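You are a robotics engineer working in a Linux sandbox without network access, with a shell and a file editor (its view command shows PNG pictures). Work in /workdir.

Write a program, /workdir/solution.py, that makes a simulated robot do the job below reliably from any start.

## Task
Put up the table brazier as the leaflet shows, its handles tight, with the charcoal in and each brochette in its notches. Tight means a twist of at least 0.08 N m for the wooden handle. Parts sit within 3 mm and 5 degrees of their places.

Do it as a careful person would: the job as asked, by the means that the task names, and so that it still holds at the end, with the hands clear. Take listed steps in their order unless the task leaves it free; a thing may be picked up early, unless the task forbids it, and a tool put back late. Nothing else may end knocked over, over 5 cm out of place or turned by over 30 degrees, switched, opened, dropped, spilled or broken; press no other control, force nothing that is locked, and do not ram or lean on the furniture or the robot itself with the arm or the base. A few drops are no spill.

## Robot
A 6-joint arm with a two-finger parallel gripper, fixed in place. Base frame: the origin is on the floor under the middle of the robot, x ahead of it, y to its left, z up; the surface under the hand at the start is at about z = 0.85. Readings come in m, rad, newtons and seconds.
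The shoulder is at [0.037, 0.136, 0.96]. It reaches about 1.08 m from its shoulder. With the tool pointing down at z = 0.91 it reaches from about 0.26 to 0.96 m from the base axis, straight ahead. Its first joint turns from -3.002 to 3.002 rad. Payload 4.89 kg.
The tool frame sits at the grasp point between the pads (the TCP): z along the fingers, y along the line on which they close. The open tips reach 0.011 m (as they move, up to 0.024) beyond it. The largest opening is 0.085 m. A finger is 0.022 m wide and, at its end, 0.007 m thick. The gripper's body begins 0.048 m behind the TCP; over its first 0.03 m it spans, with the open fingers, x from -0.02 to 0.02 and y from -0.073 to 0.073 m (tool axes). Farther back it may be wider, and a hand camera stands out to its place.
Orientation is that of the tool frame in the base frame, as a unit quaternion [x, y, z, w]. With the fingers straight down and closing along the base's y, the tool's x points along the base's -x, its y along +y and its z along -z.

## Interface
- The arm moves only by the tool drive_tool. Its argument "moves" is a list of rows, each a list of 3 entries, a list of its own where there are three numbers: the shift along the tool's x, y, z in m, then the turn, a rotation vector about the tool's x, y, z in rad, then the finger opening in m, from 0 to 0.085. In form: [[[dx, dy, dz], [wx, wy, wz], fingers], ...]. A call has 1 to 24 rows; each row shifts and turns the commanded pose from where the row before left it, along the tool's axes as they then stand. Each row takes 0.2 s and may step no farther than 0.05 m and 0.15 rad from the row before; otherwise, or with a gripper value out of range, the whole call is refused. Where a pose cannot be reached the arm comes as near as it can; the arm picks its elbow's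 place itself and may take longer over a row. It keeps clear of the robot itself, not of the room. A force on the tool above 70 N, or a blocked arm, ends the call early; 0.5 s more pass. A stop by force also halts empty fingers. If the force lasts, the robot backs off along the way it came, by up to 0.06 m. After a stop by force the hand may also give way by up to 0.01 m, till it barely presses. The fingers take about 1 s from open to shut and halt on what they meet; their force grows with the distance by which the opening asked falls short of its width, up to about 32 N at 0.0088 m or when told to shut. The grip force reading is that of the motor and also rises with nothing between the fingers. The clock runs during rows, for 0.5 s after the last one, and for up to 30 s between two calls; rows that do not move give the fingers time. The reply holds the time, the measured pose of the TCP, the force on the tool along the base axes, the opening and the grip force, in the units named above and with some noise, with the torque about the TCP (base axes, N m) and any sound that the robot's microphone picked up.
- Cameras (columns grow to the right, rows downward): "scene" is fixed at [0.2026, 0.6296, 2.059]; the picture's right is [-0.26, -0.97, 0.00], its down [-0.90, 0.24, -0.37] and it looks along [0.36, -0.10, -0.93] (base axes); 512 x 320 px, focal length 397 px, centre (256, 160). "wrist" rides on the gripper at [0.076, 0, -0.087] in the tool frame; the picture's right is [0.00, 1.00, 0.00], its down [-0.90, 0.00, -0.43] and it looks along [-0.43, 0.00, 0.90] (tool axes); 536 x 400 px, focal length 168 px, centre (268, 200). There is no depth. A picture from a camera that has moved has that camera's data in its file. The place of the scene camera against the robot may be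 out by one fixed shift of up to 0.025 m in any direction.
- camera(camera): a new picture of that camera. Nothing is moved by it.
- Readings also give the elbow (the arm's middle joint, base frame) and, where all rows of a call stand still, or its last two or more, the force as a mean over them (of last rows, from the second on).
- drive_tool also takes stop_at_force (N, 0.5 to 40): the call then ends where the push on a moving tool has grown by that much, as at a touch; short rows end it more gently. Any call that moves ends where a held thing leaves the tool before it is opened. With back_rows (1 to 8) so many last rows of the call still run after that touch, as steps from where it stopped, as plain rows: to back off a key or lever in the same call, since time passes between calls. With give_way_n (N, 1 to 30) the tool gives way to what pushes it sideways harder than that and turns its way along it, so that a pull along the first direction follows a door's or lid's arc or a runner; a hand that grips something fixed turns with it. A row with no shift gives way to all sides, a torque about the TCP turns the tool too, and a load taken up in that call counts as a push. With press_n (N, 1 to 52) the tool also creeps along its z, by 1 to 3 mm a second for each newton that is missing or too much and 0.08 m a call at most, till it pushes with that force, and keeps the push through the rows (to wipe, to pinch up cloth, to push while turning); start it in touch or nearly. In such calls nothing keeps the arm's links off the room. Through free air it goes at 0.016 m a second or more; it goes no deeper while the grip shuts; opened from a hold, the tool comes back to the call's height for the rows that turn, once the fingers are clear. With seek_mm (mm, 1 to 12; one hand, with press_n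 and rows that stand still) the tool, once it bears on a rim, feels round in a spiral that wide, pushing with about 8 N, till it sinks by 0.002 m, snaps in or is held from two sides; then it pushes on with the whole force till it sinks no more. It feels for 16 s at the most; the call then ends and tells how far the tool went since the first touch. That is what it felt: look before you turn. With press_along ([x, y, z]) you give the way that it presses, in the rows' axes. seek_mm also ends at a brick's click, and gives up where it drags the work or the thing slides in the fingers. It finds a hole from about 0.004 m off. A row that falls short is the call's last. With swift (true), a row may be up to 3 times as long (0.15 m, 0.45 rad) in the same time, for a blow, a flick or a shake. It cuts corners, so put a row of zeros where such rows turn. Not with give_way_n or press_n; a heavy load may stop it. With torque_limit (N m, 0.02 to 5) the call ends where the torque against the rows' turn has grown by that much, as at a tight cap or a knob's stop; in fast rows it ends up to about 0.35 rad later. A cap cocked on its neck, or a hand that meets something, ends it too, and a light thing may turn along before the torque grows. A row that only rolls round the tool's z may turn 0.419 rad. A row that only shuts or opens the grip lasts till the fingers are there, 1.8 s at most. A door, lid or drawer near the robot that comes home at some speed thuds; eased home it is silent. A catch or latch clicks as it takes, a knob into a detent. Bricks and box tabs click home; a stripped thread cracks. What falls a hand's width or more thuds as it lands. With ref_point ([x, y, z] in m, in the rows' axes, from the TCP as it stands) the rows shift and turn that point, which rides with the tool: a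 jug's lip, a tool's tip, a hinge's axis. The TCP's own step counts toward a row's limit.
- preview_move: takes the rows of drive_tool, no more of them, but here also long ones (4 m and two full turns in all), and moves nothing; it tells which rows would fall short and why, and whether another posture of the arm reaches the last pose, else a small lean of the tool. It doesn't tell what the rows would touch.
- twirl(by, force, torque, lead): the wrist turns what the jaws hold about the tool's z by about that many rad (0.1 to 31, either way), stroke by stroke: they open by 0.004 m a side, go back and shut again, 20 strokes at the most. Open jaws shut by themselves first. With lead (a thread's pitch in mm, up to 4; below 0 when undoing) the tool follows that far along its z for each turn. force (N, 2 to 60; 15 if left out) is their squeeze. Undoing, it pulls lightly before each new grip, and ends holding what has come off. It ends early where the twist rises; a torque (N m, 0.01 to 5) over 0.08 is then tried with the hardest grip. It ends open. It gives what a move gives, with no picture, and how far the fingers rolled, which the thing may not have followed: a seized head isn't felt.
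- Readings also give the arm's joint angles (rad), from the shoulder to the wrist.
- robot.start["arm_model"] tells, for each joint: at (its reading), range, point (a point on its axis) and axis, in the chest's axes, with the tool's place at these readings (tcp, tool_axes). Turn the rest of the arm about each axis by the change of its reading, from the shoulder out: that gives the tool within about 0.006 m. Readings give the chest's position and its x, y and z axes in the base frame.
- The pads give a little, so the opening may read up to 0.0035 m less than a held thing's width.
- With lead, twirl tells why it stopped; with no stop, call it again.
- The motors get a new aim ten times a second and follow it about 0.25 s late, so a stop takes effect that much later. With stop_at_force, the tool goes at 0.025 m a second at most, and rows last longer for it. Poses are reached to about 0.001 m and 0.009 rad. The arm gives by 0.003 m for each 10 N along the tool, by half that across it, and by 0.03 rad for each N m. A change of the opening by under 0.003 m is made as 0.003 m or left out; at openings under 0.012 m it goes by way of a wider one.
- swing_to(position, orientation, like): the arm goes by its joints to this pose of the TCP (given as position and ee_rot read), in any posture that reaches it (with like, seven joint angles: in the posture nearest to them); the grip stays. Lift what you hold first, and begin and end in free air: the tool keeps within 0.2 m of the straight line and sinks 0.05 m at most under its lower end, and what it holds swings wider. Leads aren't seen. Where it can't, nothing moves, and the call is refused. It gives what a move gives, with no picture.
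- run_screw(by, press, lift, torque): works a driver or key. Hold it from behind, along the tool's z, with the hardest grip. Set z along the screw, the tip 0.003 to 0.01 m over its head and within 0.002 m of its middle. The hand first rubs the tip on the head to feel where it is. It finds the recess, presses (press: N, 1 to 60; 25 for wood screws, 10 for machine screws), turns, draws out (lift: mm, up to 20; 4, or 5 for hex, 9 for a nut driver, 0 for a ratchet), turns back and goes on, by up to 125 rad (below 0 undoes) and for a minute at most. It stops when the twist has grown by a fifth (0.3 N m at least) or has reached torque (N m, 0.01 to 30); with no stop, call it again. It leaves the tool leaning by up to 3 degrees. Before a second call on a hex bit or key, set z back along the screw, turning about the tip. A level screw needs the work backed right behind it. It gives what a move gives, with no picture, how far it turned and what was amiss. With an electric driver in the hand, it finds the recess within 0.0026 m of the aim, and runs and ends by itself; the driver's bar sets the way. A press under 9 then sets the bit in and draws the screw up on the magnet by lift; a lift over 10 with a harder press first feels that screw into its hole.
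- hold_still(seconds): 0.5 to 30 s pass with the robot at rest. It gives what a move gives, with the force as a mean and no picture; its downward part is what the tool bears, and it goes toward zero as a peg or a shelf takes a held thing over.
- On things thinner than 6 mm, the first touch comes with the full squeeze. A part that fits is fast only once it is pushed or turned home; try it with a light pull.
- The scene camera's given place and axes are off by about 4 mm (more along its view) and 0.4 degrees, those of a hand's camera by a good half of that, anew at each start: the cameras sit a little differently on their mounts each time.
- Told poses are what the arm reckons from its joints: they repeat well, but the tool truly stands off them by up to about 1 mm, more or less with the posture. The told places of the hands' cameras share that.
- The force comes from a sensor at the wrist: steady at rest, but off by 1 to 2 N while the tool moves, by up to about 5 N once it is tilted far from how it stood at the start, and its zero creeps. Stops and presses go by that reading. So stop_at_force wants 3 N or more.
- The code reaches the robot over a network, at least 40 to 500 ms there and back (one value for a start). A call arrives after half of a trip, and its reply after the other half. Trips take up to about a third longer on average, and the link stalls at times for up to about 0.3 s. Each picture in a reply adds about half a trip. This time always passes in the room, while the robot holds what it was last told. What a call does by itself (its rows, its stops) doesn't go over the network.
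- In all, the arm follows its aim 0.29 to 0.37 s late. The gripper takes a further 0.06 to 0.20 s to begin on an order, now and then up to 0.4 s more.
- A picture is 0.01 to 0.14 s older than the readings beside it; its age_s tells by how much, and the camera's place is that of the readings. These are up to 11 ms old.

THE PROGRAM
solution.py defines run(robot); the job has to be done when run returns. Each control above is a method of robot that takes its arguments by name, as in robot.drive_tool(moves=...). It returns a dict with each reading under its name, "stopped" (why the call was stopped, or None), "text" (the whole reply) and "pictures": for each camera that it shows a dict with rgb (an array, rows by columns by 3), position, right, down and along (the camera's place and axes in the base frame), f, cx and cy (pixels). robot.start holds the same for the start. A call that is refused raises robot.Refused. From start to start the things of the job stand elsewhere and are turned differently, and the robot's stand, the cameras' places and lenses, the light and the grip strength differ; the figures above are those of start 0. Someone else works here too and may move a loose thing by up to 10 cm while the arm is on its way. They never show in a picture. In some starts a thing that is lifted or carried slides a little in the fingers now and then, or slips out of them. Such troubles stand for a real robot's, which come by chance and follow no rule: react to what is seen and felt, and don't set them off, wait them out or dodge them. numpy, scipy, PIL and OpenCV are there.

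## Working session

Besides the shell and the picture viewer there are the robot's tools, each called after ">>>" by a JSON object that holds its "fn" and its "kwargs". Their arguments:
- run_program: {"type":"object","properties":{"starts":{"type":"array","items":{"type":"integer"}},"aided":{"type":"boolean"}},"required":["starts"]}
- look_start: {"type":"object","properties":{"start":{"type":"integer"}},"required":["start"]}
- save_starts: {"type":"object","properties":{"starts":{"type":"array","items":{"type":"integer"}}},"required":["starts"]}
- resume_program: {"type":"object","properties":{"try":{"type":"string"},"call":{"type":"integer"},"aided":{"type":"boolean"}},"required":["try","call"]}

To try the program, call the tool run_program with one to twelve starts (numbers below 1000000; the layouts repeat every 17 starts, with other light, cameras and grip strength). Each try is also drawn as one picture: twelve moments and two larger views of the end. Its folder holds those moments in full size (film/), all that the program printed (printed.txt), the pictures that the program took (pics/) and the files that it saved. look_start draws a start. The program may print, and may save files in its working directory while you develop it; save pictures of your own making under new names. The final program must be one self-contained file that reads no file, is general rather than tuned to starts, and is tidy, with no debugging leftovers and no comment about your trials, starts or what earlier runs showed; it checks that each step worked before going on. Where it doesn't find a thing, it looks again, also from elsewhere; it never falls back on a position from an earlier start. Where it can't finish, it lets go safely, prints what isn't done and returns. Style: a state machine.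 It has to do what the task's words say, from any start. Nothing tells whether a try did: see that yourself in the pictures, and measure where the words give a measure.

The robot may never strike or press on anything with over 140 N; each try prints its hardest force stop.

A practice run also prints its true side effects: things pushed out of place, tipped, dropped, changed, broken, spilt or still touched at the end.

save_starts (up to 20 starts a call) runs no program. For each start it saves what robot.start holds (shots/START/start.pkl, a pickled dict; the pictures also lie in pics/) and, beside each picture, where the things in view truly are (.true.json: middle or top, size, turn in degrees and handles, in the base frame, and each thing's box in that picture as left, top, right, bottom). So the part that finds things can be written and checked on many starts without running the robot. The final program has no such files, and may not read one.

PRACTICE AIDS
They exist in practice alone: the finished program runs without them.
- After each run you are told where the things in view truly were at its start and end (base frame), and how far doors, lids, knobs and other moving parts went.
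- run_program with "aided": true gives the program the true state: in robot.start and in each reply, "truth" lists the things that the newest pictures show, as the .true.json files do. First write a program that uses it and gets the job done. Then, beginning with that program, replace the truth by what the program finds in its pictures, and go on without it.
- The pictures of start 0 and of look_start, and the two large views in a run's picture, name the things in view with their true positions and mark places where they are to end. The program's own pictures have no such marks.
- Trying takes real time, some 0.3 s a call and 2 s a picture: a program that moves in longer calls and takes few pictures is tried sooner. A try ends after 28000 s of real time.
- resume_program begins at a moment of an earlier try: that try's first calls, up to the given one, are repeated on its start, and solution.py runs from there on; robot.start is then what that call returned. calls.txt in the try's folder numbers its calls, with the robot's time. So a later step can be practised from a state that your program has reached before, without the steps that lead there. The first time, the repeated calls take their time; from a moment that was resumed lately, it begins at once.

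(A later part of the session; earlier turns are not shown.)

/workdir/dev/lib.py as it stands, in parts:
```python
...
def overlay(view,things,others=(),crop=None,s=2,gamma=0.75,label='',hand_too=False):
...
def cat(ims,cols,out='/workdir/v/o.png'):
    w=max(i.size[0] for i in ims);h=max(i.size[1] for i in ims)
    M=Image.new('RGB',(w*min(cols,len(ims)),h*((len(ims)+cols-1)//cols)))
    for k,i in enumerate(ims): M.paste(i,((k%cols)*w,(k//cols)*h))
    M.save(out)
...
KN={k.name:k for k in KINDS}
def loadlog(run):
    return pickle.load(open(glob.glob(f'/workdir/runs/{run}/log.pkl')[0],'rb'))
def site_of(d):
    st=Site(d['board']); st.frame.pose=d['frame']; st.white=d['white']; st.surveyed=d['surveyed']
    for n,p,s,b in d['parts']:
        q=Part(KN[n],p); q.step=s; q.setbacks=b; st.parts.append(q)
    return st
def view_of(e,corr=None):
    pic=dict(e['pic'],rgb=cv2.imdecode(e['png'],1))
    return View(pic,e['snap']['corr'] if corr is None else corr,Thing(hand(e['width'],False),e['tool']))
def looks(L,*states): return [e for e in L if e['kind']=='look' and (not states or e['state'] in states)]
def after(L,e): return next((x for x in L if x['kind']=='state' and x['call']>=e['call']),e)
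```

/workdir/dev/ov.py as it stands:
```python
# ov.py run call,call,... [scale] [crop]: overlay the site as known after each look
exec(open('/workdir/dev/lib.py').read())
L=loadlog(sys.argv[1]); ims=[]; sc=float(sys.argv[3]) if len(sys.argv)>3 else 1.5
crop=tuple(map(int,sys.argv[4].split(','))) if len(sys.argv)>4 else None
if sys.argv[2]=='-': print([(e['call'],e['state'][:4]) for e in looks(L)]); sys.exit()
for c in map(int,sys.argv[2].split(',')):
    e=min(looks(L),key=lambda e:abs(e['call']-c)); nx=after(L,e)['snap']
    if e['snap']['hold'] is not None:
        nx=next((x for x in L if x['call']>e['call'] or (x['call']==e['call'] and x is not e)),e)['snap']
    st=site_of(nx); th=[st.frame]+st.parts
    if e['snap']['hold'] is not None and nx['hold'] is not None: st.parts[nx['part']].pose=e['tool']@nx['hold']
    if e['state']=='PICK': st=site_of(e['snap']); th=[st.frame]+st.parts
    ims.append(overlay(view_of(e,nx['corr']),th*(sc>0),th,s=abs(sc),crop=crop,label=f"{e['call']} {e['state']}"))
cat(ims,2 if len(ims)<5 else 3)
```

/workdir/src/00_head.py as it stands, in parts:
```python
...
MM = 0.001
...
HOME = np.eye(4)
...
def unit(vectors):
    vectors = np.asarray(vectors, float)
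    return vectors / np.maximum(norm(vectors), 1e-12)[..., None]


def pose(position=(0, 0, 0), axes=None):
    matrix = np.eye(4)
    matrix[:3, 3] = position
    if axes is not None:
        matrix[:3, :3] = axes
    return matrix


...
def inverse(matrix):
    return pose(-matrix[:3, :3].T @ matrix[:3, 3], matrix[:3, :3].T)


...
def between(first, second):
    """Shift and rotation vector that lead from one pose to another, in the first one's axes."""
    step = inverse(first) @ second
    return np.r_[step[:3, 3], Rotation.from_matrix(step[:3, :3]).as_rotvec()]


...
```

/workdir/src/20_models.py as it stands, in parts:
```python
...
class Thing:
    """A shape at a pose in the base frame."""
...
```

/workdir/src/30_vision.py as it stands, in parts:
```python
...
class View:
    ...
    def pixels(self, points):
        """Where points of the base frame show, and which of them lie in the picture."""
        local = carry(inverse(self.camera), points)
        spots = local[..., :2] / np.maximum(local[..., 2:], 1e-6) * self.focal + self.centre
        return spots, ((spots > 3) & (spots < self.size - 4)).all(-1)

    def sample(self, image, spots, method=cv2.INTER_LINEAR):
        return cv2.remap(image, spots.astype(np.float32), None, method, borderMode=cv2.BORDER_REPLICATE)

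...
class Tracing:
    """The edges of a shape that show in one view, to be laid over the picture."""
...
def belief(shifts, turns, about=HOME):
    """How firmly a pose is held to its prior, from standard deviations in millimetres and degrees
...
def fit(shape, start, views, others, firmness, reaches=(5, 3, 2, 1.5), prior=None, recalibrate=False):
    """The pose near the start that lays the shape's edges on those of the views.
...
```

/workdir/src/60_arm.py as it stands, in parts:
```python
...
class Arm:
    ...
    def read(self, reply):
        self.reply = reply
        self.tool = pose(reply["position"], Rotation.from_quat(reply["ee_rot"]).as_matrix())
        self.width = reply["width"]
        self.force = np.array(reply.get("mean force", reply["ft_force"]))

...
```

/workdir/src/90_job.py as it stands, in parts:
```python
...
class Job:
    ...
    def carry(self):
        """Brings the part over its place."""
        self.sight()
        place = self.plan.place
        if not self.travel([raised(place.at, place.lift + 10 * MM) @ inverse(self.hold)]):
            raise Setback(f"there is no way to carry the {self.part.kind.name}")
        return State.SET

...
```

```bash
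cd /workdir && cut -c1-170 runs/016_start3/verbose.txt | sed -n '1,75p'
```

```text
   stop 16 stopped in row 20: the force on the tool chan [-0.1  0.1  0.3]
survey 38 [] [742.4 365.1 892.7] t 159
43 step 0 ash pan [-70.6 413.2   5.9] tilt 1 merit 0.73 plan 3.7 lean 30 final 1 err [ 1.1  1.4 -2.1] t0 t 185
   held 51 [-0.7 -1.3] 0.5 sup 0.63 w 3.1 f 36 off [-70.2 413.1 -13.2] err [ 0.8  0.1 -3.2] t0
   held 55 [0.1 0. ] 0.1 sup 0.68 w 3.1 f 37 off [-0.3  0.9 60.5] err [-0.3  0.9 -2.5] t2
   held 59 [-0.1  0.1] 0.0 sup 0.75 w 2.7 f 36 off [ 0.9  0.4 -1.4] err [-0.1  0.4 -2.4] t2
   check 65 [ 1.3 -0.1  0. ] 0.2 true [1. 0. 0.] 0
70 step 1 grate [  0.  300.4  11.2] tilt 0 merit 0.81 plan 2.1 lean 20 final 1 err [0.5 0.4 0.2] t0 t 261
   held 78 [0.  0.4] -0.1 sup 0.56 w 3.9 f 37 off [  0.7 300.5 -25.4] err [ 0.7 -0.5  0.6] t0
   held 82 [ 0.6 -0.6] 0.1 sup 0.59 w 3.9 f 38 off [ 0.9  0.7 44.9] err [-0.1 -0.3  0.9] t0 drift [ 0.1  0.5 -0.5]
   stop 87 stopped in row 12: the force on the tool chan [ 0.3  0.3 -2.2]
   held 88 [ 0.2 -0.2] 0.1 sup 0.68 w 3.9 f 38 off [0.7 1.3 0.4] err [-0.3  0.3  0.4] t0
   check 94 [0.8 1.5 0. ] 0.2 true [1. 1. 0.] 0
100 step 2 briquette [-93.8   3.   11.4] tilt 0 merit 0.82 plan 0.2 lean 0 final 1 err [0.2 0.2 1.4] t0 t 339
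   held 109 [-0.3 -0.2] 0.0 sup 0.65 w 26.5 f 10 off [-117.5   69.1  -29.3] err [ 0.4 -0.6  1.2] t0
   held 112 [-0.1 -0.1] 0.0 sup 0.43 w 26.5 f 11 off [-0.4 -0.7 23.6] err [-0.5 -0.3  1.1] t0
   stop 115 stopped in row 12: the force on the tool chan [0.4 0.  0.6]
   held 116 [ 0.3 -1. ] 0.1 sup 0.59 w 26.5 f 11 off [-0.3 -0.4 -0.3] err [-0.4 -1.  -0.8] t0
   check 122 [0.  1.6 0. ] 0.0 true [ 0.5  2.  -0.5] 0
127 step 3 briquette [-150.9   20.9   -1.1] tilt 0 merit 0.72 plan 1.2 lean 0 final 1 err [0.1 0.1 0.9] t0 t 400
   held 135 [-0.1 -0.1] -0.0 sup 0.58 w 26.5 f 9 off [-175.5   19.   -41.8] err [ 0.7 -0.6  0.7] t0
   held 138 [ 0. -0.] -0.0 sup 0.48 w 26.5 f 9 off [-0.4 -0.2 35.2] err [-0.2 -0.9  0.7] t0
   stop 141 stopped in row 12: the force on the tool chan [0.3 0.2 0.1]
   held 142 [ 0.1 -0.4] 0.0 sup 0.56 w 26.5 f 9 off [-0.2 -0.   0.1] err [ 0.1 -0.7 -0.4] t0
   check 148 [ 0.8  2.3 -0. ] 0.0 true [ 0.5  2.  -0.5] 0
153 step 4 briquette [-170.    72.2   -1.6] tilt 0 merit 0.85 plan 0.0 lean 0 final 1 err [0.1 0.5 0.5] t0 t 451
   held 161 [-0.2 -0.2] 0.0 sup 0.62 w 26.5 f 11 off [-195.     3.3  -41.8] err [ 0.7 -0.3 -0.3] t0
   held 164 [0.2 0.2] 0.0 sup 0.63 w 26.5 f 10 off [-0.4 -0.6 23.8] err [ 0.2 -0.2  0.3] t1
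   held 168 [-0.5 -0.2] 0.2 sup 0.49 w 26.5 f 10 off [-0.2  0.   0.1] err [ 0.4 -0.7  0.5] t0
   check 174 [0.5 1.6 0. ] 0.0 true [ 0.5  2.  -0.5] 0
179 step 5 briquette [-160.8 -114.1   -0.8] tilt 0 merit 0.85 plan 0.0 lean 0 final 1 err [-0.   0.1  1.2] t0 t 511
   held 186 [0.1 0. ] 0.0 sup 0.60 w 26.5 f 10 off [-138.2  -47.4  -42. ] err [-0.3 -0.9  0.5] t0
   held 190 [0.1 0.1] 0.0 sup 0.42 w 26.5 f 10 off [-0.1  0.1 24.9] err [-0.2 -0.3  0.4] t0
   held 194 [-0.1 -0. ] -0.0 sup 0.58 w 26.5 f 11 off [-0.2 -0.1  0.5] err [-0.3 -0.5  1.1] t0
!! 201 CHECK the briquette is off its place by 2.9 mm and 10.5 degrees
206 step 5 briquette [-23.9 -65.8  61.5] tilt 0 merit 0.57 plan 0.0 lean 0 final 1 err [-1.   0.3  1.5] t0 t 573
   held 215 [-0.1 -0.1] -0.0 sup 0.48 w 26.5 f 9 off [-0.1  0.3 20.8] err [-0.2 -1.1  0.3] t0
   held 217 [ 0. -0.] 0.0 sup 0.57 w 26.5 f 9 off [-0.   0.4 24.8] err [-0.1 -1.   0.3] t0
   stop 221 stopped in row 12: the force on the tool chan [0.  0.2 0.4]
   held 222 [-0.  0.] -0.0 sup 0.54 w 26.5 f 9 off [-0.1  0.1  0.4] err [-0.2 -0.3  0.9] t0
   check 228 [0.4 2.3 0.8] 0.0 true [ 0.5  2.  -0.5] 0
233 step 6 briquette [-190.   -51.1   -1.2] tilt 0 merit 0.82 plan 0.7 lean 0 final 1 err [-0.   0.2  0.9] t0 t 629
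   held 243 [-0.  -0.1] -0.0 sup 0.66 w 26.5 f 11 off [-167.3  -52.2  -41.6] err [ 0.  -0.6 -0.1] t0
   held 245 [-0.  -0.1] -0.0 sup 0.59 w 26.5 f 11 off [ 0.5 -0.2 38.6] err [-0.2 -0.6  0. ] t0
   stop 248 stopped in row 12: the force on the tool chan [0.5 0.3 0.3]
   held 249 [0. 0.] -0.0 sup 0.52 w 26.5 f 10 off [ 0.9 -0.3  0.3] err [ 0.2 -0.7  0.8] t0
!! 256 CHECK the briquette is off its place by 2.8 mm and 0.0 degrees
261 step 6 briquette [-22.3   2.   61.7] tilt 0 merit 0.65 plan 1.4 lean 0 final 1 err [-0.3  0.   1.7] t0 t 690
   held 269 [-0.2 -0.2] -0.0 sup 0.41 w 26.5 f 11 off [ 0.1  0.4 21. ] err [-0.6 -1.   1.5] t0
   held 271 [-0.1 -0.1] -0.0 sup 0.53 w 26.5 f 10 off [-0.   0.2 38.1] err [-0.8 -1.2  1.6] t0
   stop 274 stopped in row 10: the force on the tool chan [ 0.1  0.1 -0.6]
   held 275 [-0. -0.] -0.0 sup 0.52 w 26.5 f 11 off [0.3 0.1 1.1] err [-0.5 -1.3  0.6] t0
!! 281 CHECK the briquette is off its place by 3.7 mm and 14.6 degrees
286 step 6 briquette [-22.1   3.   61.8] tilt 0 merit 0.64 plan 1.4 lean 0 final 1 err [-0.1  0.   1.8] t0 t 755
   held 293 [-0.2 -0.2] -0.0 sup 0.42 w 26.9 f 9 off [ 0.   1.4 20.8] err [-0.7 -1.   1.2] t0 drift [0.3 0.8 0.1]
   held 295 [-0.2 -0.2] -0.0 sup 0.53 w 26.9 f 9 off [-0.5  0.1 38.6] err [-0.2 -0.4  1.1] t0 drift [0.1 1.  0.1]
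   stop 298 stopped in row 12: the force on the tool chan [-0.1  0.2 -0.2]
   held 299 [-0.1 -0. ] -0.0 sup 0.56 w 26.9 f 9 off [0.2 0.9 1.2] err [-0.5 -0.5  0.7] t0
!! 305 CHECK the briquette is off its place by 4.5 mm and 12.8 degrees
311 step 6 briquette [-22.6   3.6  61.8] tilt 0 merit 0.60 plan 1.4 lean 0 final 1 err [-0.6  0.6  1.8] t0 t 812
   held 321 [-0.2 -0.2] -0.0 sup 0.47 w 26.5 f 10 off [-0.5  2.7 21.2] err [-0.2 -0.8  1.7] t0 drift [ 0.1  1.2 -0. ]
   held 323 [-0.  -0.1] -0.0 sup 0.53 w 26.5 f 10 off [-0.2  0.1 39.1] err [-1.  -0.4  1.6] t0 drift [0.3 1.2 0.2]
   stop 326 stopped in row 12: the force on the tool chan [ 0.1  0.4 -0.2]
   held 327 [-0.1 -0.1] -0.0 sup 0.53 w 26.5 f 10 off [0.4 1.6 1.2] err [-0.3 -0.9  1.7] t0 drift [0.1 1.1 0.1]
!! 333 CHECK the briquette is off its place by 4.6 mm and 0.0 degrees
337 step 6 briquette [-23.5   4.5  63.4] tilt 13 merit 0.66 plan 1.8 lean 0 final 1 err [-1.5  0.6  3.4] t0 t 871
   held 346 [-0.1 -0.1] 0.0 sup 0.36 w 26.9 f 11 off [-1.5  3.  23.1] err [-2.2 -0.4  2.6] t0 drift [ 0.2  0.3 -0.6]
   held 348 [0.2 0.1] 0.0 sup 0.45 w 26.9 f 11 off [ 0.4  0.2 38.6] err [-2.4 -0.2  2.1] t13 drift [ 0.4  1.  -0. ]
   stop 353 stopped in row 7: the force on the tool chang [-0.2 -0.2  0. ]
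   held 354 [ 3.4 -4.2] 2.0 sup 0.47 w 26.9 f 11 off [5.1 1.3 1.1] err [ 1.3 -0.2 -1.4] t13
   stop 358 stopped in row 11: the force on the tool chan [ 0.1  0.3 -0.3]
   held 359 [ 1.5 -1.2] 0.2 sup 0.55 w 26.9 f 11 off [ 1.6 -0.2 -0. ] err [ 2.8 -0.6 -3.5] t11
   check 366 [1.4 1.7 0. ] 0.0 true [ 1.5  3.  -0.5] 0
372 step 7 briquette [-146.8  166.2    3.2] tilt 90 merit 0.77 plan 4.9 lean 45 final 1 err [0.5 0.5 1.2] t90 t 944
   held 380 [ 1.2 -1.9] -0.1 sup 0.65 w 26.5 f 11 off [-123.7   96.6  -39.5] err [ 0.9  0.2 -1.1] t90 drift [0.6 1.7 0.1]
```

```bash
cd /workdir && grep -c crack runs/016_start*/verbose.txt; cat > dev/t18.py <<'EOF'
# in-hand y offset of the part and of the fingers
exec(open('/workdir/dev/lib.py').read())
np.set_printoptions(precision=2)
for run in sys.argv[1:]:
    L=loadlog(run); h0=None; res=collections.defaultdict(list)
    for e in L:
        sn=e['snap']
        if not sn: continue
        if e['kind']=='state':
            if e['state']=='CARRY' and prev=='PICK': h0=sn['hold']
            prev=e['state']
        if e['kind']=='look' and sn['hold'] is not None:
            name=sn['parts'][sn['part']][0]; k=KN[name]; v=view_of(e); P=e['tool']@h0
            at=fit(k.shape,P,[v],(),belief((0.02,2,0.02),0.01,inverse(h0)),(3,2,1.5))
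            y=(inverse(e['tool'])@at)[1,3]-h0[1,3]
            res[name.split()[-1]].append(y*1e3)
    print(run,'corr',between(HOME,sn['corr'])*1e3)
    for n,r in res.items(): print('  ',n,len(r),np.percentile(r,(10,50,90)))
    for t in {t['name']:t for e in looks(L) for t in e['truth'] or []}.values():
        if run==sys.argv[1]: print({k:v for k,v in t.items() if k!='box'})
EOF
python3 dev/t18.py 016_start0 016_start3 016_start8
```

```text
runs/016_start0/verbose.txt:0
runs/016_start3/verbose.txt:0
runs/016_start8/verbose.txt:0
016_start0 corr [-1.35 -0.37  3.15 -0.9   4.63  3.04]
   pan 3 [0.03 0.67 0.72]
   grate 3 [-0.12  0.42  0.61]
   briquette 41 [-0.76 -0.19  0.25]
{'name': 'brazier frame', 'centre': [0.642, 0.365, 0.898], 'size': [0.352, 0.112, 0.072], 'yaw': -90.0, 'tilt': 0, 'foot_top_z': [0.862, 0.934]}
{'name': 'ash pan', 'centre': [0.641, 0.364, 0.9], 'size': [0.21, 0.085, 0.016], 'yaw': -90.0, 'tilt': 0, 'foot_top_z': [0.892, 0.908]}
{'name': 'fire grate', 'centre': [0.64, 0.364, 0.919], 'size': [0.21, 0.085, 0.022], 'yaw': 90.0, 'tilt': 0, 'foot_top_z': [0.908, 0.93]}
{'name': 'charcoal briquette', 'centre': [0.447, 0.36, 0.86], 'size': [0.028, 0.028, 0.021], 'yaw': 160.0, 'tilt': 0, 'foot_top_z': [0.85, 0.871]}
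{'name': 'end plate', 'centre': [0.574, 0.156, 0.892], 'size': [0.089, 0.003, 0.06], 'yaw': 0.0, 'tilt': 2, 'foot_top_z': [0.862, 0.922]}
{'name': 'notched side', 'centre': [0.743, 0.245, 0.892], 'size': [0.219, 0.003, 0.06], 'yaw': -90.0, 'tilt': 2, 'foot_top_z': [0.862, 0.922]}
{'name': 'kefta brochette', 'centre': [0.665, 0.113, 0.878], 'size': [0.021, 0.181, 0.021], 'yaw': -90.0, 'tilt': 0, 'foot_top_z': [0.867, 0.888]}
{'name': 'chicken brochette', 'centre': [0.665, 0.035, 0.878], 'size': [0.021, 0.181, 0.021], 'yaw': -90.0, 'tilt': 0, 'foot_top_z': [0.867, 0.888]}
{'name': 'pepper brochette', 'centre': [0.665, -0.043, 0.878], 'size': [0.021, 0.181, 0.021], 'yaw': -90.0, 'tilt': 0, 'foot_top_z': [0.867, 0.888]}
016_start3 corr [ 0.32 -1.39 -5.17 -3.3   3.75  0.62]
   pan 3 [0.29 0.7  1.24]
   grate 3 [0.17 0.35 0.77]
   briquette 47 [0.26 0.74 1.23]
   plate 20 [0.33 0.76 0.97]
   side 6 [0.25 0.28 0.5 ]
   handle 8 [0.24 0.5  1.03]
016_start8 corr [ 0.34 -0.7   1.96  0.29 -1.84  0.49]
   pan 5 [-0.78  0.02  0.53]
   grate 3 [0.01 0.45 0.61]
   briquette 44 [-0.5   0.12  0.61]
   plate 6 [-0.39 -0.13 -0.02]
   side 6 [0.18 0.37 0.56]
   handle 10 [-0.55  0.04  0.4 ]
   brochette 49 [-0.38  0.12  0.6 ]
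```

```bash
cd /workdir && cat > dev/t19.py <<'EOF'
exec(open('/workdir/dev/lib.py').read())
L=loadlog(sys.argv[1]); ims=[]; want=list(map(int,sys.argv[2].split(','))); sc=float(sys.argv[3]); crop=tuple(map(int,sys.argv[4].split(',')))
for e in L:
    sn=e['snap']
    if e['kind']=='state':
        if e['state']=='CARRY' and prev=='PICK': h0=sn['hold']
        prev=e['state']
    if e['kind']=='look' and e['call'] in want:
        k=KN[sn['parts'][sn['part']][0]]
        ims.append(overlay(view_of(e),[Thing(k.shape,e['tool']@h0)],s=sc,crop=crop,label=str(e['call'])))
cat(ims,len(ims))
EOF
python3 dev/t19.py 016_start8 710,738,835 3.2 210,0,330,300
```

```text
(no output)
```

View /workdir/v/o.png

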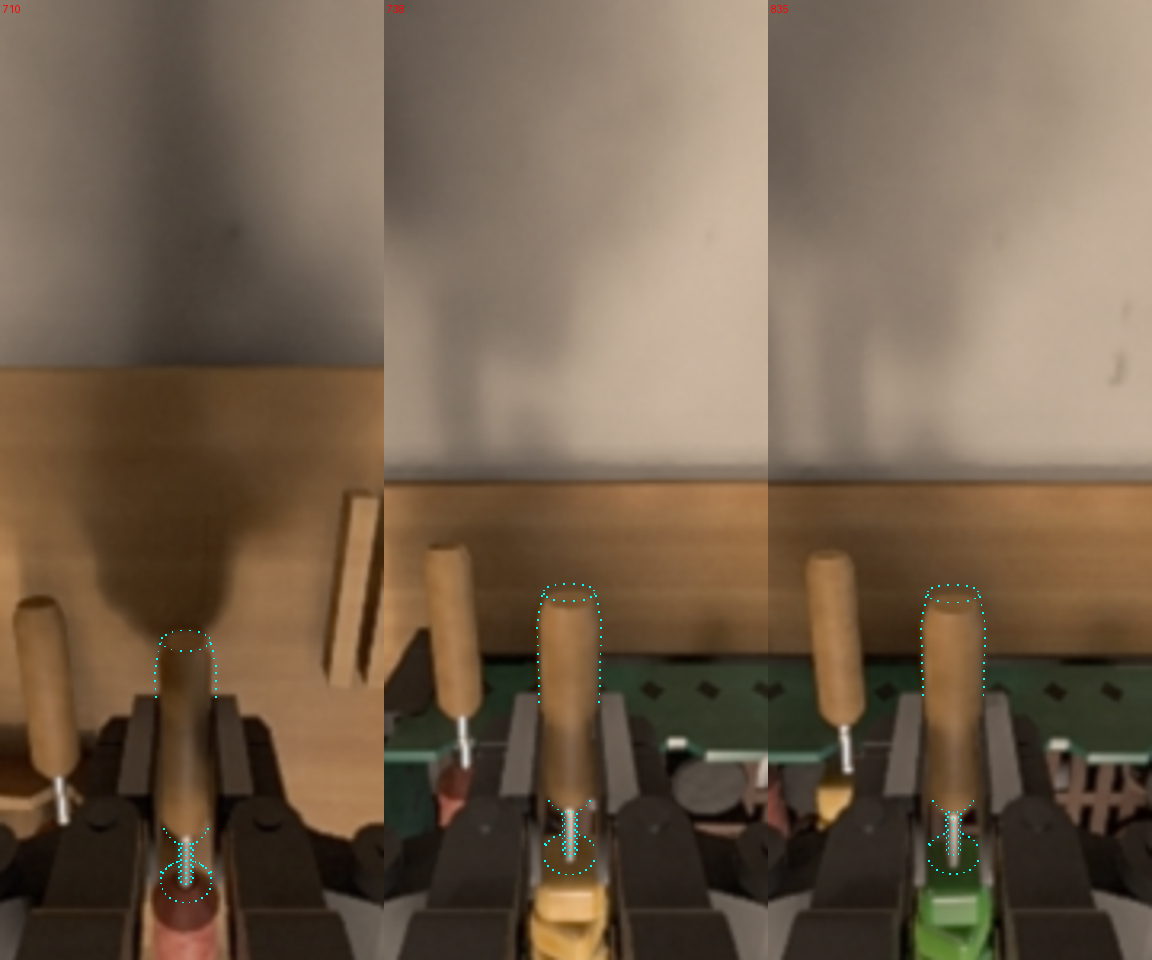

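```bash
cd /workdir && cat > dev/g5.py <<'EOF'
# rectified views of parts on the plane through their axis
exec(open('/workdir/dev/lib.py').read())
L=loadlog(sys.argv[1]); ims=[]
for c in map(int,sys.argv[2].split(',')):
    e=min(looks(L),key=lambda e:abs(e['call']-c)); sn=after(L,e)['snap']; st=site_of(sn); p=st.parts[e['snap']['part']]; v=view_of(e)
    ax=p.pose[:3,2]; side=unit(np.cross(ax,v.eye-p.middle)); z0,z1,r,s=(-120,75,15,6) if 'broch' in p.kind.name else (-32,26,20,10)
    zs=np.arange(z0,z1,1/s); rs=np.arange(-r,r,1/s)
    P=p.pose[:3,3]+zs[None,:,None]*MM*ax+rs[:,None,None]*MM*side
    I=Image.fromarray((255*(np.clip(v.sample(v.image,v.pixels(P)[0],cv2.INTER_CUBIC),0,255)/255)**.75).astype('u1')); d=ImageDraw.Draw(I)
    for z in range(-120,80,5): d.line([((z-z0)*s,0),((z-z0)*s,8 if z%10 else 16)],fill='red')
    for z in range(-120,80,20): d.text(((z-z0)*s+2,16),str(z),fill='red')
    tr=Tracing(p.shape,p.pose,v,[]); px=v.pixels(carry(p.pose,tr.points[tr.outline]))[0]
    for q in carry(p.pose,tr.points[tr.outline]):
        n=np.cross(ax,side); ray=q-v.eye; w=v.eye+ray*((p.pose[:3,3]-v.eye)@n)/(ray@n)-p.pose[:3,3]
        d.point(((w@ax/MM-z0)*s,(w@side/MM+r)*s),fill='cyan')
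    ims.append(I); print(c,e['state'],p.kind.name,carry(inverse(p.pose),v.eye)*1e3)
cat(ims,1 if 'broch' in p.kind.name else 2)
EOF
python3 dev/ov.py 016_start8 - | tr ')' '\n' | awk -F'[(,]' '{printf "%s%s ",$(NF-1),$NF}' | tr -d "'" | cut -c600-1500; echo; python3 dev/g5.py 016_start8 700,703,721,745,842
```

```text
230 SET 236 SET 241 SET 245 CHEC 247 CHEC 250 EXAM 252 EXAM 255 PICK 261 CARR 263 SET 267 SET 273 SET 279 SET 282 CARR 284 SET 293 EXAM 295 EXAM 298 PICK 303 CARR 305 SET 311 SET 318 SET 325 SET 328 CARR 330 SET 339 EXAM 341 EXAM 344 PICK 350 CARR 352 SET 358 SET 365 SET 370 SET 373 CARR 375 SET 383 EXAM 385 EXAM 388 PICK 394 CARR 396 SET 400 SET 404 CHEC 407 CHEC 409 EXAM 411 EXAM 414 PICK 418 CARR 420 SET 426 SET 430 CHEC 432 CHEC 434 EXAM 436 EXAM 439 PICK 443 CARR 446 SET 450 SET 455 CHEC 457 CHEC 461 EXAM 463 EXAM 467 PICK 471 CARR 475 SET 480 SET 484 CHEC 486 CHEC 489 EXAM 492 EXAM 497 PICK 502 CARR 506 SET 512 SET 516 CHEC 519 CHEC 522 EXAM 524 EXAM 527 PICK 531 CARR 534 SET 540 SET 544 CHEC 546 CHEC 548 EXAM 550 EXAM 553 PICK 558 CARR 562 SET 567 SET 571 CHEC 573 CHEC 576 EXAM 578 EXAM 582 PICK 586 CARR 591 SET 600 EXAM 602 EXAM 606 PICK 611 CARR 615 SET 624 CHEC 626 CHEC 629 EXAM

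700 EXAMINE kefta brochette [-155.1179   53.7407  -33.2126]
703 EXAMINE kefta brochette [-157.769   -32.7076   13.1485]
721 CHECK kefta brochette [-162.8255  -12.9172  -38.3083]
745 CHECK chicken brochette [-162.9364  -12.2257  -39.3913]
842 CHECK pepper brochette [-161.8212  -11.6714  -39.6564]
```

View /workdir/v/o.png

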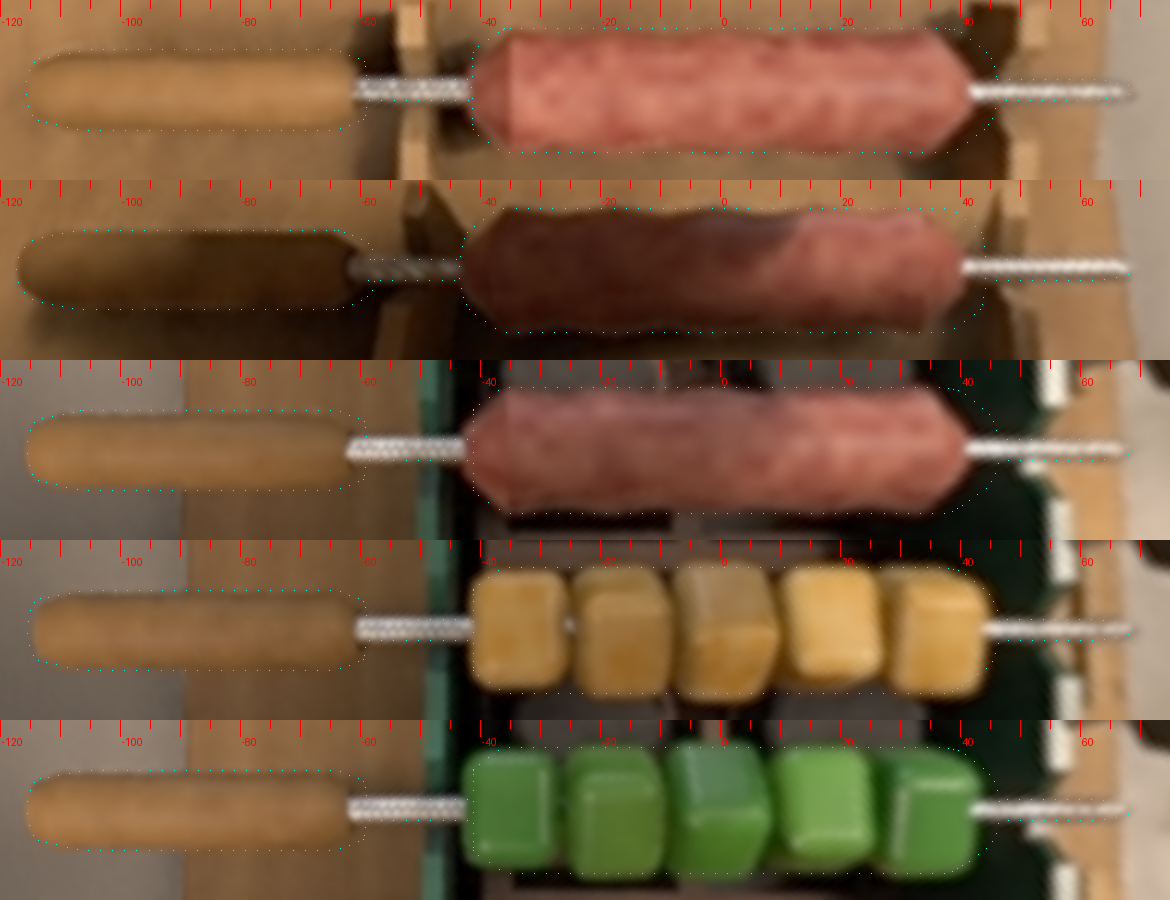

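```bash
cd /workdir && python3 dev/g5.py 016_start8 576,578,629,631,650,652
```

```text
576 EXAMINE handle [-142.1464    2.512    17.4201]
578 EXAMINE handle [-117.8066   70.9336  -39.8581]
629 EXAMINE handle [-142.0742  -13.5855  -12.6478]
631 EXAMINE handle [-114.0104  -65.2737   54.6819]
650 EXAMINE handle [-141.4866   -1.5381   15.0615]
652 EXAMINE handle [-126.7853    0.4438  -67.2322]
```

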